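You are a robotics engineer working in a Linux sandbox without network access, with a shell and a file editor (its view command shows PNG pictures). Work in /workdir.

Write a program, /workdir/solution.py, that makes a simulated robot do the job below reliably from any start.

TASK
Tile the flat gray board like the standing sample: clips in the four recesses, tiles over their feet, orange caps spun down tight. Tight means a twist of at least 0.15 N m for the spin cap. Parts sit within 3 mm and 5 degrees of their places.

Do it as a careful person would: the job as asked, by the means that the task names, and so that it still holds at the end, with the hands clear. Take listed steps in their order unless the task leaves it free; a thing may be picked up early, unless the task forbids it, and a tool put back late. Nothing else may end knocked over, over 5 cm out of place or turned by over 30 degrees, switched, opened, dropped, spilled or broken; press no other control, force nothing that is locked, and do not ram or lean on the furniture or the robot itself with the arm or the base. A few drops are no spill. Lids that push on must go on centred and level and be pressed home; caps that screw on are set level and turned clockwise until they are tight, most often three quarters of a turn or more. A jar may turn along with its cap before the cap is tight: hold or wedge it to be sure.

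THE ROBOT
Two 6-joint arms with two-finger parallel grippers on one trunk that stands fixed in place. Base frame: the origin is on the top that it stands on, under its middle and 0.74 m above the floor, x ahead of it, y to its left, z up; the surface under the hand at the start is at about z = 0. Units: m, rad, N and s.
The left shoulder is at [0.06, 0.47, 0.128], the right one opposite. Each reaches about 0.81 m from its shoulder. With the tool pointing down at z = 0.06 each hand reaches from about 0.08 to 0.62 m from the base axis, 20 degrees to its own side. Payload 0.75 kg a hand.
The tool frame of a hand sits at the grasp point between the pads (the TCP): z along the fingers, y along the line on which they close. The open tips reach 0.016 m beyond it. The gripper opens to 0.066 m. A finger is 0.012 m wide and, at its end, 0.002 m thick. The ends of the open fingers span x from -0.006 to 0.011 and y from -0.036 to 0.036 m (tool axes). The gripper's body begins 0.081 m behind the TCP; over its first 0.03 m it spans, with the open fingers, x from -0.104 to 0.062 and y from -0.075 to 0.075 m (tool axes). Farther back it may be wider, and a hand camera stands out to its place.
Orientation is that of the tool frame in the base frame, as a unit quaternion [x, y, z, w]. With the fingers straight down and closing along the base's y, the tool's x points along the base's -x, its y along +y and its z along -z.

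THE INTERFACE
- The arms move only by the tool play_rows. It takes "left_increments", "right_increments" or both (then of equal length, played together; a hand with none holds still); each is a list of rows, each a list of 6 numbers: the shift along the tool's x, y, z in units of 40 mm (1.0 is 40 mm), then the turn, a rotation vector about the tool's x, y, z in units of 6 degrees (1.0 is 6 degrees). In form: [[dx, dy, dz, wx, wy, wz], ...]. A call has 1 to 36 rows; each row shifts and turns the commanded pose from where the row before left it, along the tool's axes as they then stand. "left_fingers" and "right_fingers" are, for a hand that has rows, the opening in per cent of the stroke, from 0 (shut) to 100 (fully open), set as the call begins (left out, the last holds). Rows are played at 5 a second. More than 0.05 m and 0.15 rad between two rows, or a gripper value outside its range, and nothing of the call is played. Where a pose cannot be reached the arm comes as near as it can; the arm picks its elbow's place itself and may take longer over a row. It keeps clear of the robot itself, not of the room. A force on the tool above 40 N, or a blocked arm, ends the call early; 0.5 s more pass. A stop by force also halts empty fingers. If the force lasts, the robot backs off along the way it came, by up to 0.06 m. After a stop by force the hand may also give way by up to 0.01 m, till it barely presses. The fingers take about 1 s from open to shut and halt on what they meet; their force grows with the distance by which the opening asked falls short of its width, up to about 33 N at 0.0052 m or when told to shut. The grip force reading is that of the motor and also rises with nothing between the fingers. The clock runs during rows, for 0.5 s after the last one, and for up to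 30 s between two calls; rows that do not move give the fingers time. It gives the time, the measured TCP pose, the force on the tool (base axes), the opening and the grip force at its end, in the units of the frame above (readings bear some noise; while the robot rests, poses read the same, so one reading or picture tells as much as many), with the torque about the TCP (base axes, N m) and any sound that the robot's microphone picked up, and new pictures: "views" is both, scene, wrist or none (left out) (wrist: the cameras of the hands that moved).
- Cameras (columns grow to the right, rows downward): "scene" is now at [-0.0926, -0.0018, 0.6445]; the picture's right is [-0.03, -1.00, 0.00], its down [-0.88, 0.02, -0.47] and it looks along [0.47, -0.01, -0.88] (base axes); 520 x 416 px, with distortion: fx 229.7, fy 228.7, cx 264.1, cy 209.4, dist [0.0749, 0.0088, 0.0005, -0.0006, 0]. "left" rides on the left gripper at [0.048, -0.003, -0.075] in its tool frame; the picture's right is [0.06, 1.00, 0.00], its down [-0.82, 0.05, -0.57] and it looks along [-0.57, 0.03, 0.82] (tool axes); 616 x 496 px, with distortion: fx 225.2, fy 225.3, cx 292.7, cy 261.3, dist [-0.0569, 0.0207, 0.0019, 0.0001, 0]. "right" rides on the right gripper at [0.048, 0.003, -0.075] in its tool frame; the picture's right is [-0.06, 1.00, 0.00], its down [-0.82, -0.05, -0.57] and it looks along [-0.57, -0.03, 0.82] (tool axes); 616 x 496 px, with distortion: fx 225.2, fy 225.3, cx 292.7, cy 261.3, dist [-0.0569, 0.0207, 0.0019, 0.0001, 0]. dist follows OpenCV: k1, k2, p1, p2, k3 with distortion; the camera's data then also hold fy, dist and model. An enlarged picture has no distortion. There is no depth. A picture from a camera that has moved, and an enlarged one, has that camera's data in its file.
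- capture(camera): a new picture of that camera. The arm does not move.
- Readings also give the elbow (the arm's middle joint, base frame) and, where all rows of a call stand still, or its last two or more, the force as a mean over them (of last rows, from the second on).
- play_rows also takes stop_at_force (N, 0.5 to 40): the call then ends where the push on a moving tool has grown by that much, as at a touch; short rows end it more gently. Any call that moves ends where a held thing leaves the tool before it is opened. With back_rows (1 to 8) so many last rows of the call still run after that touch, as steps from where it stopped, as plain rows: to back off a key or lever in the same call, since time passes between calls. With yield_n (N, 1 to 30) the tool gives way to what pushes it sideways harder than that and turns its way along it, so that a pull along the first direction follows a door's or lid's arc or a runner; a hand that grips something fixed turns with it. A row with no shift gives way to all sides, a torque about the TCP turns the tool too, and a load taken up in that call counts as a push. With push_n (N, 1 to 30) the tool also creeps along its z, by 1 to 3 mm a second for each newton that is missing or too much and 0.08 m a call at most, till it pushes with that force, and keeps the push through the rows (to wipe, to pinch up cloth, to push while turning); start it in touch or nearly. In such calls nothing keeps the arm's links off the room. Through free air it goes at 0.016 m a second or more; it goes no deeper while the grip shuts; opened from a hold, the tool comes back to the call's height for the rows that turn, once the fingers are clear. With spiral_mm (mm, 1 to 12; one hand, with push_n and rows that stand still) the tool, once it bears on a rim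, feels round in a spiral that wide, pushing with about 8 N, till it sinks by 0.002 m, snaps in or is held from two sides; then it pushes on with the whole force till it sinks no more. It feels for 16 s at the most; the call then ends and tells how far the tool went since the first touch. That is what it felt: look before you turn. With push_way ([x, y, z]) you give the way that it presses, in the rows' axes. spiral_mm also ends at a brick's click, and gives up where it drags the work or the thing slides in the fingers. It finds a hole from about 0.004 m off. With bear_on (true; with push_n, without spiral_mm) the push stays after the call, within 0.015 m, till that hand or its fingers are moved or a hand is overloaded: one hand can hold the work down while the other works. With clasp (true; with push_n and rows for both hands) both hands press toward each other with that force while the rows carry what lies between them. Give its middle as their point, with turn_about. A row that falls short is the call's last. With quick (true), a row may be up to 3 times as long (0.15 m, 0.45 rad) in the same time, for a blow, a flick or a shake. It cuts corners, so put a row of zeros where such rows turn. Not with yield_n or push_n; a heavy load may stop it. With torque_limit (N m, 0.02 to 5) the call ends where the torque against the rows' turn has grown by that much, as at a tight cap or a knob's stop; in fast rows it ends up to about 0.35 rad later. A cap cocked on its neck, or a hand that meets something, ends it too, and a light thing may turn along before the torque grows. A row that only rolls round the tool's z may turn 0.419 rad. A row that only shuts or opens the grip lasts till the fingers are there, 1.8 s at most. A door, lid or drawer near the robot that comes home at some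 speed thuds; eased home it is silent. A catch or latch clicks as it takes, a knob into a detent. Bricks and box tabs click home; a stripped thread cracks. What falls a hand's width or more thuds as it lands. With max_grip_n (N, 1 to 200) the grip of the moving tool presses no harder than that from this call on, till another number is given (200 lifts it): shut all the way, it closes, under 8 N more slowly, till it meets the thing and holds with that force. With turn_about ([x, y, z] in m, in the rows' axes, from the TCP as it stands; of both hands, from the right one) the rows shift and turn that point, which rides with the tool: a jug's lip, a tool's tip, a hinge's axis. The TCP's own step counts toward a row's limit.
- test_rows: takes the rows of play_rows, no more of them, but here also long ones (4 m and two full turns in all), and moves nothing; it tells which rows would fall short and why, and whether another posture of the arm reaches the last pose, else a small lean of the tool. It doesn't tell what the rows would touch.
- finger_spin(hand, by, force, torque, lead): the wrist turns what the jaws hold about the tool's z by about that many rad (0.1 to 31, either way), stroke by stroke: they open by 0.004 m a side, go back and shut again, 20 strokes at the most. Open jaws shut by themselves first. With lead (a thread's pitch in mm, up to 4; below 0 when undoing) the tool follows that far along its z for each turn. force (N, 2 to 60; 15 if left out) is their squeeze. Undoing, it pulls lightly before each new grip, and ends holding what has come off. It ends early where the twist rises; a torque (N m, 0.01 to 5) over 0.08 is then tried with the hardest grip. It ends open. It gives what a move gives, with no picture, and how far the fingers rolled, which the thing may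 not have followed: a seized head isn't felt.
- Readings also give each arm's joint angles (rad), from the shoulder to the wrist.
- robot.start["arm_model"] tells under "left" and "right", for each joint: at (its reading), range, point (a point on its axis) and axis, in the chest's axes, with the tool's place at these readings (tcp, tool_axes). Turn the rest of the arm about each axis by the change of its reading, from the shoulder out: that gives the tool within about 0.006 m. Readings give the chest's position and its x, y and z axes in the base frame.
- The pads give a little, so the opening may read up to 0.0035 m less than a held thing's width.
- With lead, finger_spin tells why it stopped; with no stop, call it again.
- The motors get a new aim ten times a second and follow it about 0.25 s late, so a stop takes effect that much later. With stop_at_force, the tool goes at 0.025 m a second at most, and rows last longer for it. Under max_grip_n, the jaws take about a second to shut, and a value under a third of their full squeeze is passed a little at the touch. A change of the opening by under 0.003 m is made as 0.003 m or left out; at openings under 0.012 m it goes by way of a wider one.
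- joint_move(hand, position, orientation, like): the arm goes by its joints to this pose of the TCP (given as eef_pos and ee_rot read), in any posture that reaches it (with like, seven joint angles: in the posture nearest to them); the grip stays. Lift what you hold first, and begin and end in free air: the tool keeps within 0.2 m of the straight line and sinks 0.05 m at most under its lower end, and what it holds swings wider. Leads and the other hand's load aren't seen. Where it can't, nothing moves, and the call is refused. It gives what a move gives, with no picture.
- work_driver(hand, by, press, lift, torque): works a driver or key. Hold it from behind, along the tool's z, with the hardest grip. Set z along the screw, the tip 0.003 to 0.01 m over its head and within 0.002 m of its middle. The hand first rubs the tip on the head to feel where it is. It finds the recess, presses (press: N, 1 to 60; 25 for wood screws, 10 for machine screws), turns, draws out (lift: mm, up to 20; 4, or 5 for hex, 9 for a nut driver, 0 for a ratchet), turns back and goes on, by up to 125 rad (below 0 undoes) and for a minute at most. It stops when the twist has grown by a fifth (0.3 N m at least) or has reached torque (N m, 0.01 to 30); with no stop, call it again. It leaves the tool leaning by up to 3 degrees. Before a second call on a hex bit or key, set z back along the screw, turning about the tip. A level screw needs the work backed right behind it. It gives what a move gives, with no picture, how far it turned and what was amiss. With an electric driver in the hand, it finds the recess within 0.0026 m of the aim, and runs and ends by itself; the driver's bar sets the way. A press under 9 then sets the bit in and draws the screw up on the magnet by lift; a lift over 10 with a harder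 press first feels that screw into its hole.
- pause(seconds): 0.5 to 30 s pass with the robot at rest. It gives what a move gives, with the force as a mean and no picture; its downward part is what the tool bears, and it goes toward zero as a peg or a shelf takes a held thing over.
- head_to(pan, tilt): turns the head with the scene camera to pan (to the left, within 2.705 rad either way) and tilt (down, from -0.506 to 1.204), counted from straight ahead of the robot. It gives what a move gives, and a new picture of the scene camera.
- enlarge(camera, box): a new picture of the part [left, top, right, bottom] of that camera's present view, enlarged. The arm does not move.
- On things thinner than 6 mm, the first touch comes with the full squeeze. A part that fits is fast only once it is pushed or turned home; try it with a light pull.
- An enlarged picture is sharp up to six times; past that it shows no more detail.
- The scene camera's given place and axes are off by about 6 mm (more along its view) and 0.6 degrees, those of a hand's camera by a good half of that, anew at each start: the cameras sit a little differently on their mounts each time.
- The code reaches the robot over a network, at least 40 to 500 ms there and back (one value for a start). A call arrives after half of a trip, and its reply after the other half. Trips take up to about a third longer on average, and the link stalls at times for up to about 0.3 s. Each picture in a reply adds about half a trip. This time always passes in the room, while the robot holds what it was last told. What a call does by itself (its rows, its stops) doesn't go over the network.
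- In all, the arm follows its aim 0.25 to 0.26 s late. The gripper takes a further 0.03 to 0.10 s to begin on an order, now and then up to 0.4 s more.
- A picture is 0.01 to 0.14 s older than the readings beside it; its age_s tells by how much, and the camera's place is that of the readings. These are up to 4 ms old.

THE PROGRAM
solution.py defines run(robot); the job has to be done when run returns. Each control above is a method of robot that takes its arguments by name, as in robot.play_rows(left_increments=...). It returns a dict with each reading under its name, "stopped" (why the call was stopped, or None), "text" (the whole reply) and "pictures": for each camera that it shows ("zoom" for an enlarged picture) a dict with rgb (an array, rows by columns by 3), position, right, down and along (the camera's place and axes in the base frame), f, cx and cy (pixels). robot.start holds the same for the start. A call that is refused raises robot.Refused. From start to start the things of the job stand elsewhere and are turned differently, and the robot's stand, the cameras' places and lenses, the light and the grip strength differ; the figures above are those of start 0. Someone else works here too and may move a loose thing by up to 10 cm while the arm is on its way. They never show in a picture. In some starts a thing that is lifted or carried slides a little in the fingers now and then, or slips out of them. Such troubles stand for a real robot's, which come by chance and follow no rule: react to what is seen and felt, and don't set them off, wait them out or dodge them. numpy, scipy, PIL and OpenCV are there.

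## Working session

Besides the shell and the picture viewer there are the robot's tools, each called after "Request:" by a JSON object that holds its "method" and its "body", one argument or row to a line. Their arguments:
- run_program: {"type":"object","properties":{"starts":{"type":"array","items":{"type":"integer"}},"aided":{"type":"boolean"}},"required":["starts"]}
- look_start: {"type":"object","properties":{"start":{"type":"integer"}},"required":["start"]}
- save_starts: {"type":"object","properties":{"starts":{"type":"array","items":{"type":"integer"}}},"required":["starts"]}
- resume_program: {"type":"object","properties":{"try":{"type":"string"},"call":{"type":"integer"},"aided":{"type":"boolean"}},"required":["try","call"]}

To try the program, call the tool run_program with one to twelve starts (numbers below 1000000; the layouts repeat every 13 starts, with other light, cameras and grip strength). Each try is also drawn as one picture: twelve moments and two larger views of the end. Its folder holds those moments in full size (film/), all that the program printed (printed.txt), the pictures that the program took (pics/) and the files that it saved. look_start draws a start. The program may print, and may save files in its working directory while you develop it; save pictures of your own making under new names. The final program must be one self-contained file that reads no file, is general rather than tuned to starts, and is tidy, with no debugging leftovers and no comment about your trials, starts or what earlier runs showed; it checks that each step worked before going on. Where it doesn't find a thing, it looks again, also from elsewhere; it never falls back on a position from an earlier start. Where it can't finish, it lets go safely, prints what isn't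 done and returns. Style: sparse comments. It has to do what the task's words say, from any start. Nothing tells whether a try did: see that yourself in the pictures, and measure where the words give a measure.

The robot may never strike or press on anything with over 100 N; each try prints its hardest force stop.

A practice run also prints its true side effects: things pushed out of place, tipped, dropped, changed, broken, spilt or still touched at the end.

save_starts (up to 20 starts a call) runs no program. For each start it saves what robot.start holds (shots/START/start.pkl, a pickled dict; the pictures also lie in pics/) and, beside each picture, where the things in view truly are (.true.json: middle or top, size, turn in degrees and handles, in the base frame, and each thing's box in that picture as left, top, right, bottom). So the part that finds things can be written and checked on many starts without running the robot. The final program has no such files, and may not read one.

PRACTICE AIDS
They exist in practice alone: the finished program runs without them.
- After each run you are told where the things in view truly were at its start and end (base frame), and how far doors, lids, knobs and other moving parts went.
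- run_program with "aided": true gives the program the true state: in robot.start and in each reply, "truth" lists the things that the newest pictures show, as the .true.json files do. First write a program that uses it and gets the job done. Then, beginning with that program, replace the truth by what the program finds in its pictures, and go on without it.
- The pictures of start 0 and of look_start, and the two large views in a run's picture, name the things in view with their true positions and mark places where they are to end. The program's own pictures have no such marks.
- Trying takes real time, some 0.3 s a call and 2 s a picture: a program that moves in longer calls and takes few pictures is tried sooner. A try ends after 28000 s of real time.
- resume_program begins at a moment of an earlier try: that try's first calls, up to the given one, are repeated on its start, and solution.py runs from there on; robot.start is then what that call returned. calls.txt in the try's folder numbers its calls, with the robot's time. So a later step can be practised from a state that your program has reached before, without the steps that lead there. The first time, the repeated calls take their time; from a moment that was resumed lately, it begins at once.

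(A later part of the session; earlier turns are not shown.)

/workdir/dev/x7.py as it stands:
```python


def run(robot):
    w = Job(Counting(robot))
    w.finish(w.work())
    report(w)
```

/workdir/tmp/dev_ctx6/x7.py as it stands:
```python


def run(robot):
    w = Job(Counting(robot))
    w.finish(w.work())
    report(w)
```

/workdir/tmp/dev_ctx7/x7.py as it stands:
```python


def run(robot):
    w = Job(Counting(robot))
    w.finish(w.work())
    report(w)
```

Request:
{"method": "resume_program", "body": {
  "try": "044_start136",
  "call": 542,
  "aided": true
}}

```text
start 136: the program ran to its end; ended at 1196 s after 282 calls; force stops 0; side effects: none; picture: runs/045_start136/film.png
truly, at the start (base frame, m): red half tile middle [0.25, -0.489, 0.005], turned 64.0 degrees; yellow half tile middle [0.188, -0.184, 0.005], turned 127.0 degrees; white long tile middle [0.134, 0.216, 0.005], turned -82.0 degrees; white long tile middle [0.502, 0.281, 0.005], turned 135.0 degrees; leveling clip middle [0.456, -0.036, 0.022], turned -157.0 degrees; leveling clip middle [0.525, -0.497, 0.022], turned 124.0 degrees; leveling clip middle [0.321, -0.216, 0.022], turned -25.0 degrees; leveling clip middle [0.496, -0.365, 0.022], turned -87.0 degrees; spin cap middle [0.136, 0.04, 0.013], turned 72.0 degrees; spin cap middle [0.062, -0.304, 0.013], turned 63.0 degrees; spin cap middle [0.458, -0.102, 0.013], turned -56.0 degrees; spin cap middle [0.618, -0.271, 0.013], turned 148.0 degrees; grey long tile middle [0.325, 0.31, 0.005], turned -90.0 degrees; green half tile middle [0.255, -0.315, 0.005], turned 0.0 degrees
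truly, at the end (base frame, m): red half tile middle [0.32, 0.061, 0.021], turned -90.0 degrees; yellow half tile middle [0.319, -0.061, 0.021], turned -90.0 degrees; white long tile middle [0.382, 0.0, 0.021], turned -91.0 degrees; white long tile middle [0.258, 0.0, 0.021], turned 90.0 degrees; leveling clip middle [0.289, -0.07, 0.035], turned 88.0 degrees; leveling clip middle [0.351, 0.07, 0.035], turned 89.0 degrees; leveling clip middle [0.288, 0.071, 0.035], turned 89.0 degrees; leveling clip middle [0.35, -0.07, 0.035], turned -93.0 degrees; spin cap middle [0.351, 0.07, 0.039], turned 94.0 degrees; spin cap middle [0.288, 0.071, 0.039], turned -98.0 degrees; spin cap middle [0.289, -0.07, 0.039], turned 162.0 degrees; spin cap middle [0.35, -0.07, 0.039], turned 175.0 degrees; grey long tile middle [0.325, 0.31, 0.005], turned -90.0 degrees; green half tile middle [0.255, -0.315, 0.005], turned 0.0 degrees
```

```bash
cd /workdir && ./build.sh dev/dbg.py dev/x7.py && python3 tmp/names.py
```

```text
undefined set()
self attrs undefined set()
unused ['st', 'truth_of', 'resume', 'run', 'seat_clip', 'lay_half', 'lay_long', 'cap_clip', 'MOVES']
```

Request:
{"method": "run_program", "body": {
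  "starts": [142,143,144,145,146,147,148,149,150,151,152,153],
  "aided": true
}}

```text
start 142: the program ran to its end; ended at 1040 s after 674 calls; force stops 0; side effects: none; picture: runs/046_start142/film.png
truly, at the start (base frame, m): red half tile middle [0.274, -0.429, 0.005], turned -179.0 degrees; yellow half tile middle [0.234, -0.219, 0.005], turned -7.0 degrees; white long tile middle [0.086, 0.243, 0.005], turned 119.0 degrees; white long tile middle [0.534, 0.35, 0.005], turned 158.0 degrees; leveling clip middle [0.18, -0.068, 0.022], turned -139.0 degrees; leveling clip middle [0.397, -0.179, 0.022], turned 136.0 degrees; leveling clip middle [0.346, -0.243, 0.022], turned 3.0 degrees; leveling clip middle [0.561, -0.264, 0.022], turned 160.0 degrees; spin cap middle [0.401, -0.412, 0.013], turned 122.0 degrees; spin cap middle [0.46, -0.118, 0.013], turned -19.0 degrees; spin cap middle [0.474, -0.178, 0.013], turned 99.0 degrees; spin cap middle [0.556, -0.358, 0.013], turned -110.0 degrees; green half tile middle [0.255, -0.315, 0.005], turned 0.0 degrees; grey long tile middle [0.325, 0.31, 0.005], turned -90.0 degrees
truly, at the end (base frame, m): red half tile middle [0.319, 0.06, 0.021], turned 88.0 degrees; yellow half tile middle [0.319, -0.061, 0.021], turned 90.0 degrees; white long tile middle [0.258, 0.001, 0.021], turned 89.0 degrees; white long tile middle [0.382, 0.0, 0.021], turned 89.0 degrees; leveling clip middle [0.351, 0.07, 0.035], turned -93.0 degrees; leveling clip middle [0.289, -0.07, 0.035], turned -92.0 degrees; leveling clip middle [0.289, 0.07, 0.035], turned 86.0 degrees; leveling clip middle [0.35, -0.07, 0.035], turned -93.0 degrees; spin cap middle [0.351, 0.07, 0.039], turned 8.0 degrees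; spin cap middle [0.289, 0.07, 0.039], turned 72.0 degrees; spin cap middle [0.35, -0.07, 0.039], turned 24.0 degrees; spin cap middle [0.289, -0.07, 0.039], turned -80.0 degrees; green half tile middle [0.255, -0.315, 0.005], turned 0.0 degrees; grey long tile middle [0.325, 0.31, 0.005], turned -90.0 degrees

start 143: the program ran to its end; ended at 1235 s after 836 calls; force stops 0; side effects: none; picture: runs/046_start143/film.png
truly, at the start (base frame, m): red half tile middle [0.305, -0.379, 0.005], turned 169.0 degrees; yellow half tile middle [0.165, -0.045, 0.005], turned -63.0 degrees; white long tile middle [0.081, 0.187, 0.005], turned 62.0 degrees; white long tile middle [0.49, 0.388, 0.005], turned 90.0 degrees; leveling clip middle [0.465, -0.206, 0.022], turned -134.0 degrees; leveling clip middle [0.479, -0.043, 0.022], turned 137.0 degrees; leveling clip middle [0.486, -0.263, 0.022], turned 108.0 degrees; leveling clip middle [0.416, -0.099, 0.022], turned -52.0 degrees; spin cap middle [0.363, -0.253, 0.013], turned 38.0 degrees; spin cap middle [0.479, 0.1, 0.013], turned -147.0 degrees; spin cap middle [0.493, -0.143, 0.013], turned 138.0 degrees; spin cap middle [0.51, -0.335, 0.013], turned -76.0 degrees; green half tile middle [0.255, -0.215, 0.005], turned 0.0 degrees; grey long tile middle [0.325, 0.41, 0.005], turned -90.0 degrees
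truly, at the end (base frame, m): red half tile middle [0.32, 0.16, 0.021], turned 88.0 degrees; yellow half tile middle [0.32, 0.039, 0.021], turned -91.0 degrees; white long tile middle [0.382, 0.1, 0.021], turned 90.0 degrees; white long tile middle [0.258, 0.1, 0.021], turned 89.0 degrees; leveling clip middle [0.35, 0.03, 0.035], turned -93.0 degrees; leveling clip middle [0.351, 0.17, 0.035], turned 89.0 degrees; leveling clip middle [0.289, 0.03, 0.035], turned 87.0 degrees; leveling clip middle [0.289, 0.171, 0.035], turned -92.0 degrees; spin cap middle [0.35, 0.03, 0.039], turned 175.0 degrees; spin cap middle [0.351, 0.17, 0.039], turned -27.0 degrees; spin cap middle [0.289, 0.171, 0.039], turned -171.0 degrees; spin cap middle [0.289, 0.03, 0.039], turned 17.0 degrees; grey long tile middle [0.325, 0.41, 0.005], turned -90.0 degrees; green half tile middle [0.255, -0.215, 0.005], turned 0.0 degrees
c616 cap_clip a cap part is no longer in its place

start 144: the program ran to its end; ended at 1063 s after 677 calls; force stops 0; side effects: none; picture: runs/046_start144/film.png
truly, at the start (base frame, m): red half tile middle [0.376, -0.382, 0.005], turned -105.0 degrees; yellow half tile middle [0.202, -0.225, 0.005], turned 10.0 degrees; white long tile middle [0.114, 0.221, 0.005], turned -115.0 degrees; white long tile middle [0.521, 0.301, 0.005], turned -118.0 degrees; leveling clip middle [0.373, -0.153, 0.022], turned -91.0 degrees; leveling clip middle [0.463, -0.083, 0.022], turned 103.0 degrees; leveling clip middle [0.317, -0.199, 0.022], turned 124.0 degrees; leveling clip middle [0.41, -0.199, 0.022], turned 118.0 degrees; spin cap middle [0.563, -0.229, 0.013], turned -165.0 degrees; spin cap middle [0.183, -0.034, 0.013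], turned -14.0 degrees; spin cap middle [0.42, -0.262, 0.013], turned 47.0 degrees; spin cap middle [0.456, -0.481, 0.013], turned 101.0 degrees; grey long tile middle [0.325, 0.31, 0.005], turned -90.0 degrees; green half tile middle [0.255, -0.315, 0.005], turned 0.0 degrees
truly, at the end (base frame, m): red half tile middle [0.32, 0.061, 0.021], turned 90.0 degrees; yellow half tile middle [0.32, -0.061, 0.021], turned 90.0 degrees; white long tile middle [0.382, -0.001, 0.021], turned -91.0 degrees; white long tile middle [0.258, 0.001, 0.021], turned 90.0 degrees; leveling clip middle [0.351, 0.071, 0.035], turned -90.0 degrees; leveling clip middle [0.289, -0.07, 0.035], turned -93.0 degrees; leveling clip middle [0.289, 0.07, 0.035], turned 87.0 degrees; leveling clip middle [0.35, -0.071, 0.035], turned 88.0 degrees; spin cap middle [0.289, 0.07, 0.039], turned -168.0 degrees; spin cap middle [0.351, 0.071, 0.039], turned -92.0 degrees; spin cap middle [0.35, -0.071, 0.039], turned 63.0 degrees; spin cap middle [0.289, -0.07, 0.039], turned 160.0 degrees; green half tile middle [0.255, -0.315, 0.005], turned 0.0 degrees; grey long tile middle [0.325, 0.31, 0.005], turned -90.0 degrees

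start 145: the program ran to its end; ended at 1205 s after 733 calls; force stops 0; side effects: none; picture: runs/046_start145/film.png
truly, at the start (base frame, m): red half tile middle [0.195, -0.383, 0.005], turned 105.0 degrees; yellow half tile middle [0.247, -0.134, 0.005], turned 1.0 degrees; white long tile middle [0.079, 0.264, 0.005], turned -5.0 degrees; white long tile middle [0.485, 0.396, 0.005], turned -84.0 degrees; leveling clip middle [0.183, 0.132, 0.022], turned -47.0 degrees; leveling clip middle [0.351, -0.07, 0.022], turned 120.0 degrees; leveling clip middle [0.352, -0.124, 0.022], turned 101.0 degrees; leveling clip middle [0.641, -0.268, 0.022], turned -7.0 degrees; spin cap middle [0.453, 0.045, 0.013], turned 152.0 degrees; spin cap middle [0.111, -0.111, 0.013], turned 0.0 degrees; spin cap middle [0.593, -0.133, 0.013], turned 104.0 degrees; spin cap middle [0.476, -0.276, 0.013], turned -14.0 degrees; green half tile middle [0.255, -0.215, 0.005], turned 0.0 degrees; grey long tile middle [0.325, 0.41, 0.005], turned -90.0 degrees
truly, at the end (base frame, m): red half tile middle [0.32, 0.161, 0.021], turned 91.0 degrees; yellow half tile middle [0.32, 0.039, 0.021], turned 90.0 degrees; white long tile middle [0.258, 0.1, 0.021], turned -90.0 degrees; white long tile middle [0.382, 0.1, 0.021], turned -90.0 degrees; leveling clip middle [0.351, 0.17, 0.035], turned -92.0 degrees; leveling clip middle [0.289, 0.17, 0.035], turned 86.0 degrees; leveling clip middle [0.351, 0.03, 0.035], turned 87.0 degrees; leveling clip middle [0.289, 0.03, 0.035], turned 87.0 degrees; spin cap middle [0.351, 0.03, 0.039], turned -21.0 degrees; spin cap middle [0.351, 0.17, 0.039], turned 12.0 degrees; spin cap middle [0.289, 0.17, 0.039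], turned 40.0 degrees; spin cap middle [0.289, 0.03, 0.039], turned -19.0 degrees; grey long tile middle [0.325, 0.41, 0.005], turned -90.0 degrees; green half tile middle [0.255, -0.215, 0.005], turned 0.0 degrees
c150 lay_half stopped in row 11 (right hand): the held thing left the tool; the commanded pose is now the measured one

start 146: the program ran to its end; ended at 851 s after 532 calls; force stops 0; side effects: none; picture: runs/046_start146/film.png
truly, at the start (base frame, m): red half tile middle [0.458, -0.479, 0.005], turned 93.0 degrees; yellow half tile middle [0.299, -0.293, 0.005], turned -18.0 degrees; white long tile middle [0.168, 0.152, 0.005], turned 91.0 degrees; white long tile middle [0.494, 0.208, 0.005], turned -114.0 degrees; leveling clip middle [0.179, -0.266, 0.022], turned 40.0 degrees; leveling clip middle [0.074, -0.293, 0.022], turned -167.0 degrees; leveling clip middle [0.329, -0.489, 0.022], turned -118.0 degrees; leveling clip middle [0.426, -0.57, 0.022], turned -86.0 degrees; spin cap middle [0.476, 0.005, 0.013], turned -16.0 degrees; spin cap middle [0.468, -0.29, 0.013], turned -28.0 degrees; spin cap middle [0.467, -0.172, 0.013], turned -179.0 degrees; spin cap middle [0.298, -0.62, 0.013], turned -140.0 degrees; grey long tile middle [0.325, 0.21, 0.005], turned -90.0 degrees; green half tile middle [0.255, -0.415, 0.005], turned 0.0 degrees
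truly, at the end (base frame, m): red half tile middle [0.381, -0.339, 0.005], turned -30.0 degrees; yellow half tile middle [0.119, -0.142, 0.005], turned 90.0 degrees; white long tile middle [0.258, 0.153, 0.013], turned -152.0 degrees; white long tile middle [0.2, 0.123, 0.019], turned 30.0 degrees; leveling clip middle [0.215, 0.096, 0.022], turned -151.0 degrees; leveling clip middle [0.288, -0.169, 0.035], turned -90.0 degrees; leveling clip middle [0.288, -0.031, 0.035], turned -90.0 degrees; leveling clip middle [0.351, -0.169, 0.035], turned 90.0 degrees; spin cap middle [0.476, 0.005, 0.013], turned -16.0 degrees; spin cap middle [0.468, -0.29, 0.013], turned -28.0 degrees; spin cap middle [0.467, -0.172, 0.013], turned -179.0 degrees; spin cap middle [0.298, -0.62, 0.013], turned -140.0 degrees; green half tile middle [0.255, -0.415, 0.005], turned 0.0 degrees; grey long tile middle [0.325, 0.21, 0.005], turned -90.0 degrees
c221 lay_long stopped in row 14 (left hand): the held thing left the tool; the commanded pose is now the measured one
displaced clip
c435 seat_clip no hand can get at a white part
c451 seat_clip no hand can get at a white part
c467 seat_clip no hand can get at a white part
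c483 seat_clip no hand can get at a white part
c499 seat_clip no hand can get at a white part
c515 seat_clip no hand can get at a white part
c531 seat_clip no hand can get at a white part
Stopped, since no hand can get at a white part.
Not done: the clip part at (31, 70) mm from the middle of the board.
Not done: the red part at (0, 61) mm from the middle of the board.
Not done: the yellow part at (0, -61) mm from the middle of the board.
Not done: the white part at (62, 0) mm from the middle of the board.
Not done: the white part at (-62, 0) mm from the middle of the board.
Not done: the cap part at (31, 70) mm from the middle of the board.
Not done: the cap part at (-31, -70) mm from the middle of the board.
Not done: the cap part at (31, -70) mm from the middle of the board.
Not done: the cap part at (-31, 70) mm from the middle of the board.

start 147: the program ran to its end; ended at 1481 s after 732 calls; force stops 0; side effects: none; picture: runs/046_start147/film.png
truly, at the start (base frame, m): red half tile middle [0.31, -0.385, 0.005], turned 55.0 degrees; yellow half tile middle [0.151, -0.086, 0.005], turned 20.0 degrees; white long tile middle [0.09, 0.239, 0.005], turned -39.0 degrees; white long tile middle [0.464, 0.471, 0.005], turned -93.0 degrees; leveling clip middle [0.37, -0.067, 0.022], turned -113.0 degrees; leveling clip middle [0.155, -0.186, 0.022], turned 56.0 degrees; leveling clip middle [0.276, -0.076, 0.022], turned -41.0 degrees; leveling clip middle [0.091, -0.325, 0.022], turned 124.0 degrees; spin cap middle [0.525, -0.337, 0.013], turned -38.0 degrees; spin cap middle [0.386, -0.267, 0.013], turned -156.0 degrees; spin cap middle [0.466, -0.02, 0.013], turned -52.0 degrees; spin cap middle [0.568, -0.176, 0.013],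 turned 45.0 degrees; green half tile middle [0.255, -0.215, 0.005], turned 0.0 degrees; grey long tile middle [0.325, 0.41, 0.005], turned -90.0 degrees
truly, at the end (base frame, m): red half tile middle [0.32, 0.161, 0.021], turned 90.0 degrees; yellow half tile middle [0.32, 0.039, 0.021], turned 89.0 degrees; white long tile middle [0.383, 0.1, 0.021], turned -91.0 degrees; white long tile middle [0.258, 0.101, 0.021], turned 90.0 degrees; leveling clip middle [0.289, 0.17, 0.035], turned 87.0 degrees; leveling clip middle [0.35, 0.03, 0.035], turned 87.0 degrees; leveling clip middle [0.351, 0.17, 0.035], turned -91.0 degrees; leveling clip middle [0.289, 0.03, 0.035], turned -92.0 degrees; spin cap middle [0.289, 0.03, 0.039], turned 44.0 degrees; spin cap middle [0.35, 0.03, 0.039], turned 77.0 degrees; spin cap middle [0.351, 0.17, 0.039], turned 20.0 degrees; spin cap middle [0.289, 0.17, 0.039], turned 90.0 degrees; grey long tile middle [0.325, 0.41, 0.005], turned -90.0 degrees; green half tile middle [0.255, -0.215, 0.005], turned 0.0 degrees
c161 lay_half a red part is no longer in its place

start 148: the program ran to its end; ended at 1029 s after 652 calls; force stops 0; side effects: none; picture: runs/046_start148/film.png
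truly, at the start (base frame, m): red half tile middle [0.337, -0.486, 0.005], turned 1.0 degrees; yellow half tile middle [0.16, -0.263, 0.005], turned -17.0 degrees; white long tile middle [0.108, 0.257, 0.005], turned -17.0 degrees; white long tile middle [0.528, 0.323, 0.005], turned -35.0 degrees; leveling clip middle [0.191, 0.109, 0.022], turned -177.0 degrees; leveling clip middle [0.399, -0.147, 0.022], turned -174.0 degrees; leveling clip middle [0.122, -0.058, 0.022], turned -81.0 degrees; leveling clip middle [0.331, -0.578, 0.022], turned -35.0 degrees; spin cap middle [0.356, -0.263, 0.013], turned 161.0 degrees; spin cap middle [0.531, -0.475, 0.013], turned -27.0 degrees; spin cap middle [0.513, -0.276, 0.013], turned -14.0 degrees; spin cap middle [0.555, -0.385, 0.013], turned -126.0 degrees; grey long tile middle [0.275, 0.26, 0.005], turned -90.0 degrees; green half tile middle [0.205, -0.365, 0.005], turned 0.0 degrees
truly, at the end (base frame, m): red half tile middle [0.27, 0.011, 0.021], turned -90.0 degrees; yellow half tile middle [0.269, -0.111, 0.021], turned 90.0 degrees; white long tile middle [0.208, -0.049, 0.021], turned -90.0 degrees; white long tile middle [0.331, -0.05, 0.021], turned -91.0 degrees; leveling clip middle [0.239, -0.12, 0.035], turned -92.0 degrees; leveling clip middle [0.3, -0.121, 0.035], turned 90.0 degrees; leveling clip middle [0.301, 0.02, 0.035], turned -93.0 degrees; leveling clip middle [0.239, 0.02, 0.035], turned 86.0 degrees; spin cap middle [0.3, -0.121, 0.039], turned 158.0 degrees; spin cap middle [0.301, 0.02, 0.039], turned 75.0 degrees; spin cap middle [0.239, 0.02, 0.039], turned 86.0 degrees; spin cap middle [0.239, -0.12, 0.039], turned -77.0 degrees; green half tile middle [0.205, -0.365, 0.005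], turned 0.0 degrees; grey long tile middle [0.275, 0.26, 0.005], turned -90.0 degrees

start 149: the program ran to its end; ended at 1027 s after 650 calls; force stops 0; side effects: none; picture: runs/046_start149/film.png
truly, at the start (base frame, m): red half tile middle [0.25, -0.489, 0.005], turned 64.0 degrees; yellow half tile middle [0.188, -0.184, 0.005], turned 127.0 degrees; white long tile middle [0.134, 0.216, 0.005], turned -82.0 degrees; white long tile middle [0.502, 0.281, 0.005], turned 135.0 degrees; leveling clip middle [0.456, -0.036, 0.022], turned -157.0 degrees; leveling clip middle [0.525, -0.497, 0.022], turned 124.0 degrees; leveling clip middle [0.321, -0.216, 0.022], turned -25.0 degrees; leveling clip middle [0.496, -0.365, 0.022], turned -87.0 degrees; spin cap middle [0.136, 0.04, 0.013], turned 72.0 degrees; spin cap middle [0.062, -0.304, 0.013], turned 63.0 degrees; spin cap middle [0.458, -0.102, 0.013], turned -56.0 degrees; spin cap middle [0.618, -0.271, 0.013], turned 148.0 degrees; green half tile middle [0.255, -0.315, 0.005], turned 0.0 degrees; grey long tile middle [0.325, 0.31, 0.005], turned -90.0 degrees
truly, at the end (base frame, m): red half tile middle [0.32, 0.062, 0.021], turned -90.0 degrees; yellow half tile middle [0.32, -0.061, 0.021], turned -91.0 degrees; white long tile middle [0.381, 0.0, 0.021], turned -91.0 degrees; white long tile middle [0.258, 0.001, 0.021], turned 90.0 degrees; leveling clip middle [0.288, -0.07, 0.035], turned 89.0 degrees; leveling clip middle [0.351, 0.07, 0.035], turned 87.0 degrees; leveling clip middle [0.289, 0.069, 0.035], turned 89.0 degrees; leveling clip middle [0.35, -0.071, 0.035], turned -91.0 degrees; spin cap middle [0.351, 0.07, 0.039], turned 79.0 degrees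; spin cap middle [0.289, 0.069, 0.039], turned -93.0 degrees; spin cap middle [0.288, -0.07, 0.039], turned 160.0 degrees; spin cap middle [0.35, -0.071, 0.039], turned -179.0 degrees; grey long tile middle [0.325, 0.31, 0.005], turned -90.0 degrees; green half tile middle [0.255, -0.315, 0.005], turned 0.0 degrees

start 150: the program ran to its end; ended at 1023 s after 636 calls; force stops 0; side effects: none; picture: runs/046_start150/film.png
truly, at the start (base frame, m): red half tile middle [0.28, -0.43, 0.005], turned -162.0 degrees; yellow half tile middle [0.271, -0.208, 0.005], turned 59.0 degrees; white long tile middle [0.049, 0.227, 0.005], turned -47.0 degrees; white long tile middle [0.506, 0.225, 0.005], turned 7.0 degrees; leveling clip middle [0.457, 0.031, 0.022], turned -59.0 degrees; leveling clip middle [0.493, -0.442, 0.022], turned 169.0 degrees; leveling clip middle [0.54, -0.353, 0.022], turned -163.0 degrees; leveling clip middle [0.465, -0.14, 0.022], turned 35.0 degrees; spin cap middle [0.456, 0.11, 0.013], turned -51.0 degrees; spin cap middle [0.131, -0.059, 0.013], turned -137.0 degrees; spin cap middle [0.66, -0.375, 0.013], turned -176.0 degrees; spin cap middle [0.474, -0.268, 0.013], turned 95.0 degrees; green half tile middle [0.255, -0.315, 0.005], turned 0.0 degrees; grey long tile middle [0.325, 0.31, 0.005], turned -90.0 degrees
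truly, at the end (base frame, m): red half tile middle [0.32, 0.062, 0.021], turned 90.0 degrees; yellow half tile middle [0.32, -0.061, 0.021], turned 90.0 degrees; white long tile middle [0.381, 0.0, 0.021], turned -91.0 degrees; white long tile middle [0.258, 0.001, 0.021], turned 90.0 degrees; leveling clip middle [0.351, 0.07, 0.035], turned -93.0 degrees; leveling clip middle [0.35, -0.071, 0.035], turned -90.0 degrees; leveling clip middle [0.289, 0.07, 0.035], turned -94.0 degrees; leveling clip middle [0.289, -0.07, 0.035], turned 87.0 degrees; spin cap middle [0.289, 0.07, 0.039], turned 55.0 degrees; spin cap middle [0.351, 0.07, 0.039], turned -126.0 degrees; spin cap middle [0.35, -0.071, 0.039], turned -171.0 degrees; spin cap middle [0.289, -0.07, 0.039], turned 110.0 degrees; grey long tile middle [0.325, 0.31, 0.005], turned -90.0 degrees; green half tile middle [0.255, -0.315, 0.005], turned 0.0 degrees

start 151: the program ran to its end; ended at 1252 s after 754 calls; force stops 0; side effects: none; picture: runs/046_start151/film.png
truly, at the start (base frame, m): red half tile middle [0.412, -0.433, 0.005], turned 163.0 degrees; yellow half tile middle [0.137, -0.089, 0.005], turned 31.0 degrees; white long tile middle [0.225, 0.411, 0.005], turned 93.0 degrees; white long tile middle [0.49, 0.394, 0.005], turned -32.0 degrees; leveling clip middle [0.496, -0.208, 0.022], turned 130.0 degrees; leveling clip middle [0.376, -0.269, 0.022], turned 55.0 degrees; leveling clip middle [0.555, -0.304, 0.022], turned -20.0 degrees; leveling clip middle [0.268, -0.292, 0.022], turned -171.0 degrees; spin cap middle [0.436, -0.146, 0.013], turned 150.0 degrees; spin cap middle [0.459, 0.019, 0.013], turned -1.0 degrees; spin cap middle [0.255,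 -0.075, 0.013], turned 124.0 degrees; spin cap middle [0.528, -0.112, 0.013], turned -137.0 degrees; green half tile middle [0.255, -0.215, 0.005], turned 0.0 degrees; grey long tile middle [0.325, 0.41, 0.005], turned -90.0 degrees
truly, at the end (base frame, m): red half tile middle [0.32, 0.161, 0.021], turned -90.0 degrees; yellow half tile middle [0.32, 0.039, 0.021], turned 90.0 degrees; white long tile middle [0.258, 0.099, 0.021], turned 90.0 degrees; white long tile middle [0.382, 0.1, 0.021], turned -90.0 degrees; leveling clip middle [0.351, 0.17, 0.035], turned -92.0 degrees; leveling clip middle [0.289, 0.17, 0.035], turned -94.0 degrees; leveling clip middle [0.289, 0.03, 0.035], turned 88.0 degrees; leveling clip middle [0.35, 0.031, 0.035], turned -90.0 degrees; spin cap middle [0.289, 0.03, 0.039], turned -160.0 degrees; spin cap middle [0.289, 0.17, 0.039], turned 105.0 degrees; spin cap middle [0.351, 0.17, 0.039], turned 136.0 degrees; spin cap middle [0.35, 0.031, 0.039], turned 146.0 degrees; grey long tile middle [0.325, 0.41, 0.005], turned -90.0 degrees; green half tile middle [0.255, -0.215, 0.005], turned 0.0 degrees
c196 lay_half stopped in row 1 (right hand): the held thing left the tool; the commanded pose is now the measured one

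start 152: the program ran to its end; ended at 1024 s after 692 calls; force stops 0; side effects: none; picture: runs/046_start152/film.png
truly, at the start (base frame, m): red half tile middle [0.285, -0.409, 0.005], turned 178.0 degrees; yellow half tile middle [0.195, -0.218, 0.005], turned -21.0 degrees; white long tile middle [0.129, 0.287, 0.005], turned 13.0 degrees; white long tile middle [0.443, 0.361, 0.005], turned -69.0 degrees; leveling clip middle [0.183, -0.085, 0.022], turned -45.0 degrees; leveling clip middle [0.427, -0.554, 0.022], turned 167.0 degrees; leveling clip middle [0.523, -0.419, 0.022], turned 124.0 degrees; leveling clip middle [0.451, -0.335, 0.022], turned -116.0 degrees; spin cap middle [0.454, 0.071, 0.013], turned -120.0 degrees; spin cap middle [0.355, -0.192, 0.013], turned 72.0 degrees; spin cap middle [0.451, -0.185, 0.013], turned 147.0 degrees; spin cap middle [0.453, -0.272, 0.013], turned 71.0 degrees; green half tile middle [0.255, -0.315, 0.005], turned 0.0 degrees; grey long tile middle [0.325, 0.31, 0.005], turned -90.0 degrees
truly, at the end (base frame, m): red half tile middle [0.32, 0.061, 0.021], turned 90.0 degrees; yellow half tile middle [0.319, -0.061, 0.021], turned 90.0 degrees; white long tile middle [0.258, 0.0, 0.021], turned -90.0 degrees; white long tile middle [0.382, 0.0, 0.021], turned -91.0 degrees; leveling clip middle [0.351, 0.07, 0.035], turned -91.0 degrees; leveling clip middle [0.289, 0.069, 0.035], turned -91.0 degrees; leveling clip middle [0.289, -0.07, 0.035], turned -93.0 degrees; leveling clip middle [0.35, -0.071, 0.035], turned -90.0 degrees; spin cap middle [0.351, 0.07, 0.039], turned -1.0 degrees; spin cap middle [0.35, -0.071, 0.039], turned 92.0 degrees; spin cap middle [0.289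, 0.069, 0.039], turned 173.0 degrees; spin cap middle [0.289, -0.07, 0.039], turned 76.0 degrees; green half tile middle [0.255, -0.315, 0.005], turned 0.0 degrees; grey long tile middle [0.325, 0.31, 0.005], turned -90.0 degrees
c67 seat_clip a clip part is no longer in its place

start 153: the program ran to its end; ended at 1141 s after 760 calls; force stops 0; side effects: none; picture: runs/046_start153/film.png
truly, at the start (base frame, m): red half tile middle [0.254, -0.539, 0.005], turned 152.0 degrees; yellow half tile middle [0.156, -0.249, 0.005], turned -42.0 degrees; white long tile middle [0.151, 0.18, 0.005], turned -179.0 degrees; white long tile middle [0.511, 0.231, 0.005], turned -176.0 degrees; leveling clip middle [0.465, -0.056, 0.022], turned -141.0 degrees; leveling clip middle [0.52, -0.422, 0.022], turned -23.0 degrees; leveling clip middle [0.378, -0.509, 0.022], turned 113.0 degrees; leveling clip middle [0.372, -0.44, 0.022], turned 164.0 degrees; spin cap middle [0.443, -0.347, 0.013], turned 0.0 degrees; spin cap middle [0.513, -0.619, 0.013], turned 49.0 degrees; spin cap middle [0.416, -0.263, 0.013], turned -141.0 degrees; spin cap middle [0.522, -0.327, 0.013], turned 174.0 degrees; green half tile middle [0.255, -0.415, 0.005], turned 0.0 degrees; grey long tile middle [0.325, 0.21, 0.005], turned -90.0 degrees
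truly, at the end (base frame, m): red half tile middle [0.32, -0.039, 0.021], turned 90.0 degrees; yellow half tile middle [0.32, -0.161, 0.021], turned -90.0 degrees; white long tile middle [0.258, -0.099, 0.021], turned -90.0 degrees; white long tile middle [0.382, -0.1, 0.021], turned 90.0 degrees; leveling clip middle [0.289, -0.17, 0.035], turned -92.0 degrees; leveling clip middle [0.29, -0.029, 0.035], turned 89.0 degrees; leveling clip middle [0.35, -0.171, 0.035], turned -90.0 degrees; leveling clip middle [0.351, -0.03, 0.035], turned -92.0 degrees; spin cap middle [0.351, -0.03, 0.039], turned 22.0 degrees; spin cap middle [0.289, -0.17, 0.039], turned 109.0 degrees; spin cap middle [0.35, -0.171, 0.039], turned 151.0 degrees; spin cap middle [0.29, -0.029, 0.039], turned -92.0 degrees; green half tile middle [0.255, -0.415, 0.005], turned 0.0 degrees; grey long tile middle [0.325, 0.21, 0.005], turned -90.0 degrees
c162 lay_half stopped in row 6 (right hand): the held thing left the tool; the commanded pose is now the measured one
c327 lay_long stopped in row 5 (left hand): the held thing left the tool; the commanded pose is now the measured one
```

```bash
cd /workdir; awk '/STEP 2/{f=1} f' runs/046_start146/log.txt | cut -c1-200 | head -190
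```

```text
 STEP 2 lay_long white 0.062 0
 fetch white [-152.07  251.89    0.  ] right direct [72.32  0.   16.  ] lean -22 y 0 cost 5.2
#37 sight white False [ 1.89 -1.72  0.47  0.22 -0.02  0.12] share 1.00 n 143 colour 0.52 seen 0.50
#38 sight white False [-0.01  0.48 -0.94 -0.16  0.01 -0.02] share 1.00 n 148 colour 0.00 seen 0.00
    grasp r c180 t 292.2 [-149.75  250.48    3.16] [ 0.42 -0.21 -1.12  0.14  0.49 -0.27] F [-0.3 -1.1 -0.7] w 65.9 
#39 sight white True [ 0.02  0.45 -0.45  0.38  0.04 -0.06] share 0.99 n 134 colour 0.00 seen 0.00
#40 sight white True [ 0.02  0.45  0.26 -0.22 -0.04 -0.03] share 0.98 n 131 colour 0.00 seen 0.00
    aligned r c188 t 303.4 [72.05  0.22 26.01] [-0.27  0.22  0.01  0.04 -0.09  0.24] F [ 0.5  0.  -1. ] w 57.6 
#41 sight white True [ 0.01  0.48 -0.13 -0.02  0.    0.02] share 0.98 n 120 colour 0.00 seen 0.00
#42 lengthwise [ 0.    1.03  0.   -0.   -0.   -0.  ] y 1.74 share 1.00 n 48
    TRUTH white [71.  1. 31.] yaw 0 tilt 0 [0.025, 0.036] {}  est [72.05  1.74 25.88] 0.3
    aligned r c193 t 306.1 [71.72 -0.45 24.84] [-0.6  -0.45 -0.16 -0.55  0.02  0.12] F [ 1.6  1.2 -2.2] w 57.6 
    sunk r c195 t 308.0 [72.9   0.39 16.24] [ 0.59  0.39  0.24  0.1  -0.19  0.07] F [-0.3  0.1  3.5] w 57.6 
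#43 sight white False [-0.25 -1.36  0.28  0.12 -0.01  0.02] share 1.00 n 131 colour 0.83 seen 0.49
#44 lengthwise [-0.    1.01  0.   -0.   -0.   -0.  ] y 0.05 share 1.00 n 48
    TRUTH white [72.  0. 21.] yaw 0 tilt 0 [0.016, 0.026] {}  est [72.66  0.05 16.  ] 0.1
 creep [72.05  0.04] yaw 0.1 share 1.00 n 118
    beside r c204 t 323.5 [105.38  -0.32  19.97] [ 0.34 -0.36  0.47 -0.23  0.15  0.25] F [0.9 1.7 1.7] w 65.9 
    pushed r c205 t 325.1 [96.59 -4.35 16.33] [ 6.39 -4.39 -3.17 -0.35  0.15 -0.44] F [6.  5.1 0.6] w 65.9 
    pushed r c206 t 326.0 [92.06 -3.11 16.04] [ 1.86 -3.15 -3.46 -0.1   0.89 -0.37] F [ 2.1  1.3 -1.7] w 65.9 
    pushed r c207 t 326.8 [88.89 -1.97 16.76] [-1.31 -2.01 -2.74 -0.27  1.13  0.39] F [ 4.1  0.2 -3.5] w 65.9 
 creep [60.41  0.63] yaw -0.1 share 1.00 n 118
CHECKPOINT 211 334.2 cpu 27
 STEP 2 lay_long white -0.062 0
 fetch white [173.   307.22   0.  ] left direct [-73.96   0.    16.  ] lean -14 y 0 cost 3.9
#45 sight white False [-1.04 -0.48  0.79  0.44 -0.    0.09] share 1.00 n 145 colour 0.62 seen 0.50
#46 sight white False [-0.09 -0.13 -0.5   0.04 -0.   -0.13] share 1.00 n 145 colour 0.27 seen 0.50
    grasp l c216 t 342.1 [173.12 307.16   4.98] [-1.17 -0.18  0.75  0.11  0.24 -0.1 ] F [ 0.5 -0.6  1.6] w 65.9 
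#47 sight white True [ 0.03 -0.15 -0.36 -0.08 -0.07  0.15] share 0.87 n 116 colour 0.00 seen 0.00
    !! c221 play_rows stopped in row 14 (left hand): the held thing left the tool; the commanded pose is now the measured one []
 TROUBLE stopped in row 14 (left hand): the held thing left the tool; the commanded pose is now the measured one
CHECKPOINT 221 350.4 cpu 27
CHECKPOINT 223 352.6 cpu 27
 trace white [-88.     1.08]
#48 fallen white [62.13 71.41 25.3 ] tilt 3 share 0.99 n 205 colour 0.94 agree 0.21
#49 fallen white [62.13 71.41 25.3 ] tilt 3 share 0.99 n 205 colour 0.94 agree 0.21
#50 fallen white [62.13 71.41 25.3 ] tilt 3 share 0.99 n 205 colour 0.94 agree 0.21
    TRUTH white [62. 70. 31.] yaw 2 tilt 0 [0.026, 0.036] {}  est [62.13 71.41 25.3 ] 1.7
 inspect red [-1.78 61.94] yaw 0.0 share 0.88 n 86
 inspect yellow [ -1.6  -61.01] yaw -0.4 share 0.86 n 83
 inspect clip [-31.82 -70.39] yaw -0.2 share 0.97 n 34
#51 inspect clip [31.34 68.91] yaw 0.3 share 0.00 n 0
#52 inspect clip [31.34 68.91] yaw 0.3 share 0.00 n 0
#53 inspect clip [31.34 68.91] yaw 0.3 share 0.00 n 0
 DISPLACED clip
 trace clip [42.   63.58]
#54 fallen clip [25.94 75.15 36.55] tilt 93 share 0.24 n 69 colour 0.21 agree 0.18
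#55 fallen clip [25.94 75.15 36.55] tilt 93 share 0.24 n 69 colour 0.21 agree 0.18
#56 fallen clip [25.94 75.15 36.55] tilt 93 share 0.24 n 69 colour 0.21 agree 0.18
 STEP 0 seat_clip clip 0.031 0.07
 clear white [62.13 71.41 25.3 ] tilt 3 right tool tilt 3
#57 sight white False [ 0.51 -2.59  2.71 -0.69  0.26  0.1 ] share 0.87 n 137 colour 0.95 seen 0.50
#58 sight white False [-0.07  1.05  0.29 -0.16  0.32 -0.16] share 0.86 n 133 colour 0.88 seen 0.50
    grasp r c269 t 426.8 [62.14 69.11 30.36] [-0.25 -0.83 -0.45 -0.2   0.01  0.14] F [-2.1 -3.  -0.5] w 65.9 
#59 sight white True [ 0.85  0.85 -2.32 12.23  0.28 -0.  ] share 0.96 n 137 colour 0.72 seen 0.50
 aside white [-120.  220.    0.] tilt 0
#60 sight white True [ 0.02  1.53  0.28 13.89  0.13  0.04] share 0.92 n 138 colour 0.60 seen 0.50
    sunk r c278 t 446.0 [-118.73  222.86   14.24] [ 1.27  2.86 14.24  1.06 -0.57  0.3 ] F [-1.1 -2.6  6.4] w 59.8 
CHECKPOINT 280 448.6 cpu 42
 trace clip [-108.    191.08]
#61 fallen clip [-96.93 191.37  10.24] tilt 51 share 0.24 n 72 colour 0.56 agree 0.44
#62 fallen clip [-96.93 191.37  10.24] tilt 51 share 0.24 n 72 colour 0.56 agree 0.44
#63 fallen clip [-96.93 191.37  10.24] tilt 51 share 0.24 n 72 colour 0.56 agree 0.44
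 STEP 0 seat_clip clip 0.031 0.07
 drag yellow [ -0.96 -61.08  16.  ] [-50.96 -61.08  16.  ]
#64 sight yellow False [ 0.56  0.24  0.08  0.04  1.46 -0.08] share 0.92 n 85 colour 0.29 seen 0.85
#65 sight yellow False [-0.1  -0.16  0.04  0.07 -0.37 -0.05] share 0.93 n 70 colour 0.23 seen 0.72
    on top r c305 t 492.0 [ -2.32 -60.71  25.62] [-0.71  0.43 -0.5   0.38 -0.2   0.18] F [0.3 1.  6.8] w 0.0 
    dragged r c306 t 495.4 [-20.57 -65.31  31.22] [30.59 -4.25  5.1   1.94 -2.85 -2.04] F [15.6  3.5 11.5] w 0.0 
CHECKPOINT 308 498.0 cpu 48
 trace clip [-108.    191.08]
#66 fallen clip [-96.23 191.09   8.65] tilt 51 share 0.22 n 67 colour 0.56 agree 0.43
#67 fallen clip [-96.23 191.09   8.65] tilt 51 share 0.22 n 67 colour 0.56 agree 0.43
#68 fallen clip [-96.23 191.09   8.65] tilt 51 share 0.22 n 67 colour 0.56 agree 0.43
 trace yellow [  2.   -61.42]
#69 fallen yellow [ -1.11 -60.6   16.13] tilt 2 share 0.80 n 226 colour 0.98 agree 0.73
#70 fallen yellow [ -1.11 -60.6   16.13] tilt 2 share 0.80 n 226 colour 0.98 agree 0.73
#71 fallen yellow [ -1.11 -60.6   16.13] tilt 2 share 0.80 n 226 colour 0.98 agree 0.73
    TRUTH yellow [ -1. -60.  21.] yaw 2 tilt 0 [0.016, 0.026] {}  est [ -1.11 -60.6   16.13] 2.2
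 inspect clip [-31.58 -69.54] yaw -0.7 share 1.00 n 24
 STEP 0 seat_clip clip 0.031 0.07
 drag white [60.41  0.63 16.  ] [85.41  0.63 16.  ]
#72 sight white False [-3.43  3.    3.65  0.3  -0.17  0.34] share 0.84 n 114 colour 0.19 seen 0.62
#73 sight white False [-1.03  3.65 -1.14  0.08  0.03 -0.07] share 0.87 n 102 colour 0.21 seen 0.50
    on top r c338 t 557.3 [55.52  6.06 26.37] [-0.41 -1.15 -2.16 -0.4   0.65  0.12] F [ 0.1 -0.6  1.7] w 0.0 
    dragged r c339 t 559.9 [81.23  1.61 18.67] [-4.16  1.05 -9.86  0.26 -0.07 -0.04] F [-4.  -3.4 -0.3] w 0.0 
CHECKPOINT 340 561.5 cpu 58
 trace clip [-108.    191.08]
#74 fallen clip [-97.22 191.39  10.44] tilt 52 share 0.23 n 70 colour 0.57 agree 0.43
#75 fallen clip [-97.22 191.39  10.44] tilt 52 share 0.23 n 70 colour 0.57 agree 0.43
#76 fallen clip [-97.22 191.39  10.44] tilt 52 share 0.23 n 70 colour 0.57 agree 0.43
 trace white [-88.     1.08]
#77 fallen white [67.  -1.   8.7] tilt 5 share 0.70 n 289 colour 0.84 agree 0.39
#78 fallen white [67.  -1.   8.7] tilt 5 share 0.70 n 289 colour 0.84 agree 0.39
#79 fallen white [67.  -1.   8.7] tilt 5 share 0.70 n 289 colour 0.84 agree 0.39
    TRUTH white [-62. 253.  13.] yaw -62 tilt 4 [0.0, 0.025] {}  est [67.  -1.   8.7] 0.3
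 inspect clip [-31.58 -69.58] yaw -0.7 share 1.00 n 24
 STEP 0 seat_clip clip 0.031 0.07
 clear yellow [ -1.11 -60.6   16.13] tilt 2 right tool tilt 2
#80 sight yellow False [ 0.63  0.39 -0.2   0.45 -0.62 -0.05] share 0.83 n 83 colour 0.59 seen 0.86
#81 sight yellow False [ 0.01  0.11 -0.12 -0.53 -0.19 -0.09] share 0.95 n 75 colour 0.66 seen 0.53
    grasp r c369 t 618.0 [ -0.84 -43.71  18.68] [ 0.21 -0.53  0.11 -0.12  0.07  0.4 ] F [0.5 0.2 0.9] w 65.9 
#82 sight yellow True [-0.05  0.48  0.26 -1.09 -0.21 -0.16] share 0.99 n 81 colour 0.69 seen 0.49
 aside yellow [-200.  -40.    0.] tilt 0
#83 sight yellow True [ 0.   -0.29 -0.15  0.29 -0.23  0.05] share 1.00 n 82 colour 0.45 seen 0.49
    sunk r c377 t 628.9 [-200.08  -42.26   -0.18] [-0.08 -2.26 -0.18 -0.1  -0.08 -0.11] F [ 0.9 -0.1  0.2] w 57.2 
CHECKPOINT 379 631.7 cpu 70
 trace clip [-108.    191.08]
#84 fallen clip [-97.27 191.75  10.21] tilt 51 share 0.25 n 76 colour 0.58 agree 0.43
#85 fallen clip [-97.27 191.75  10.21] tilt 51 share 0.25 n 76 colour 0.58 agree 0.43
#86 fallen clip [-97.27 191.75  10.21] tilt 51 share 0.25 n 76 colour 0.58 agree 0.43
 inspect clip [-31.81 -69.33] yaw 0.1 share 1.00 n 50
 STEP 0 seat_clip clip 0.031 0.07
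 clear red [-0.68 61.92 16.  ] tilt 0 right tool tilt 7
#87 sight red False [ 1.92 -1.31 -0.36  0.6  -0.   -1.83] share 0.91 n 98 colour 0.76 seen 0.95
#88 sight red False [-0.24 -0.76  0.72 -0.66  0.2  -0.17] share 1.00 n 108 colour 0.81 seen 0.95
    grasp r c404 t 669.9 [ 1.46 44.12 19.01] [ 1.    1.2  -0.59  0.8  -0.27  0.14] F [0.5 1.6 0.4] w 65.9 
#89 sight red True [-0.16  0.3  -0.43  0.26  0.12  0.46] share 0.98 n 102 colour 0.91 seen 0.98
 aside red [  60. -240.    0.] tilt 0
#90 sight red True [ 0.12 -0.08 -1.87 -4.19 -0.34 -0.17] share 1.00 n 103 colour 0.90 seen 0.98
    sunk r c416 t 685.1 [  59.88 -239.13    0.22] [-0.12  0.87  0.22  0.66 -0.57 -0.06] F [2.1 1.3 3.6] w 57.2 
CHECKPOINT 418 687.9 cpu 76
 trace clip [-108.    191.08]
#91 fallen clip [-97.2  191.47  10.16] tilt 51 share 0.23 n 69 colour 0.56 agree 0.43
#92 fallen clip [-97.2  191.47  10.16] tilt 51 share 0.23 n 69 colour 0.56 agree 0.43
#93 fallen clip [-97.2  191.47  10.16] tilt 51 share 0.23 n 69 colour 0.56 agree 0.43
 inspect clip [-31.8  -69.32] yaw 0.1 share 1.00 n 50
 inspect clip [-31.85  69.43] yaw -0.1 share 1.00 n 50
 STEP 0 seat_clip clip 0.031 0.07
 TROUBLE no hand can get at a white part
CHECKPOINT 435 712.6 cpu 81
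CHECKPOINT 435 712.6 cpu 81
 trace clip [-108.    191.08]
#94 fallen clip [-97.36 191.43  10.79] tilt 51 share 0.24 n 72 colour 0.56 agree 0.44
#95 fallen clip [-97.36 191.43  10.79] tilt 51 share 0.24 n 72 colour 0.56 agree 0.44
#96 fallen clip [-97.36 191.43  10.79] tilt 51 share 0.24 n 72 colour 0.56 agree 0.44
 inspect clip [-31.8  -69.32] yaw 0.1 share 1.00 n 50
 inspect clip [-31.86  69.43] yaw -0.1 share 1.00 n 50
 STEP 0 seat_clip clip 0.031 0.07
 TROUBLE no hand can get at a white part
CHECKPOINT 451 735.3 cpu 86
CHECKPOINT 451 735.3 cpu 86
 trace clip [-108.    191.08]
#97 fallen clip [-104.24  187.93   11.  ] tilt 50 share 0.26 n 79 colour 0.50 agree 0.42
#98 fallen clip [-104.24  187.93   11.  ] tilt 50 share 0.26 n 79 colour 0.50 agree 0.42
#99 fallen clip [-104.24  187.93   11.  ] tilt 50 share 0.26 n 79 colour 0.50 agree 0.42
 inspect clip [-31.8  -69.33] yaw 0.1 share 1.00 n 50
 inspect clip [-31.86  69.43] yaw -0.1 share 1.00 n 50
 STEP 0 seat_clip clip 0.031 0.07
 TROUBLE no hand can get at a white part
CHECKPOINT 467 758.1 cpu 91
CHECKPOINT 467 758.1 cpu 91
 trace clip [-108.    191.08]
#100 fallen clip [-97.23 191.47  10.3 ] tilt 51 share 0.23 n 70 colour 0.56 agree 0.43
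#101 fallen clip [-97.23 191.47  10.3 ] tilt 51 share 0.23 n 70 colour 0.56 agree 0.43
#102 fallen clip [-97.23 191.47  10.3 ] tilt 51 share 0.23 n 70 colour 0.56 agree 0.43
 inspect clip [-31.8  -69.33] yaw 0.1 share 1.00 n 50
 inspect clip [-31.86  69.43] yaw -0.1 share 1.00 n 50
 STEP 0 seat_clip clip 0.031 0.07
 TROUBLE no hand can get at a white part
CHECKPOINT 483 780.9 cpu 96
CHECKPOINT 483 780.9 cpu 96
 trace clip [-108.    191.08]
#103 fallen clip [-102.48  188.25    6.08] tilt 86 share 0.23 n 67 colour 0.45 agree 0.34
#104 fallen clip [-102.48  188.25    6.08] tilt 86 share 0.23 n 67 colour 0.45 agree 0.34
#105 fallen clip [-102.48  188.25    6.08] tilt 86 share 0.23 n 67 colour 0.45 agree 0.34
 inspect clip [-31.8  -69.33] yaw 0.1 share 1.00 n 50
 inspect clip [-31.86  69.43] yaw -0.0 share 1.00 n 50
 STEP 0 seat_clip clip 0.031 0.07
 TROUBLE no hand can get at a white part
CHECKPOINT 499 804.0 cpu 101
CHECKPOINT 499 804.0 cpu 101
 trace clip [-108.    191.08]
#106 fallen clip [-97.08 191.54   9.97] tilt 52 share 0.24 n 73 colour 0.58 agree 0.44
#107 fallen clip [-97.08 191.54   9.97] tilt 52 share 0.24 n 73 colour 0.58 agree 0.44
#108 fallen clip [-97.08 191.54   9.97] tilt 52 share 0.24 n 73 colour 0.58 agree 0.44
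 inspect clip [-31.8  -69.33] yaw 0.0 share 1.00 n 50
 inspect clip [-31.86  69.43] yaw -0.1 share 1.00 n 50
 STEP 0 seat_clip clip 0.031 0.07
 TROUBLE no hand can get at a white part
CHECKPOINT 515 826.9 cpu 107
CHECKPOINT 515 826.9 cpu 107
 trace clip [-108.    191.08]
#109 fallen clip [-96.99 191.44   9.9 ] tilt 51 share 0.24 n 73 colour 0.58 agree 0.44
#110 fallen clip [-96.99 191.44   9.9 ] tilt 51 share 0.24 n 73 colour 0.58 agree 0.44
#111 fallen clip [-96.99 191.44   9.9 ] tilt 51 share 0.24 n 73 colour 0.58 agree 0.44
 inspect clip [-31.8  -69.33] yaw 0.1 share 1.00 n 50
 inspect clip [-31.86  69.43] yaw -0.0 share 1.00 n 50
 STEP 0 seat_clip clip 0.031 0.07
 TROUBLE no hand can get at a white part
```

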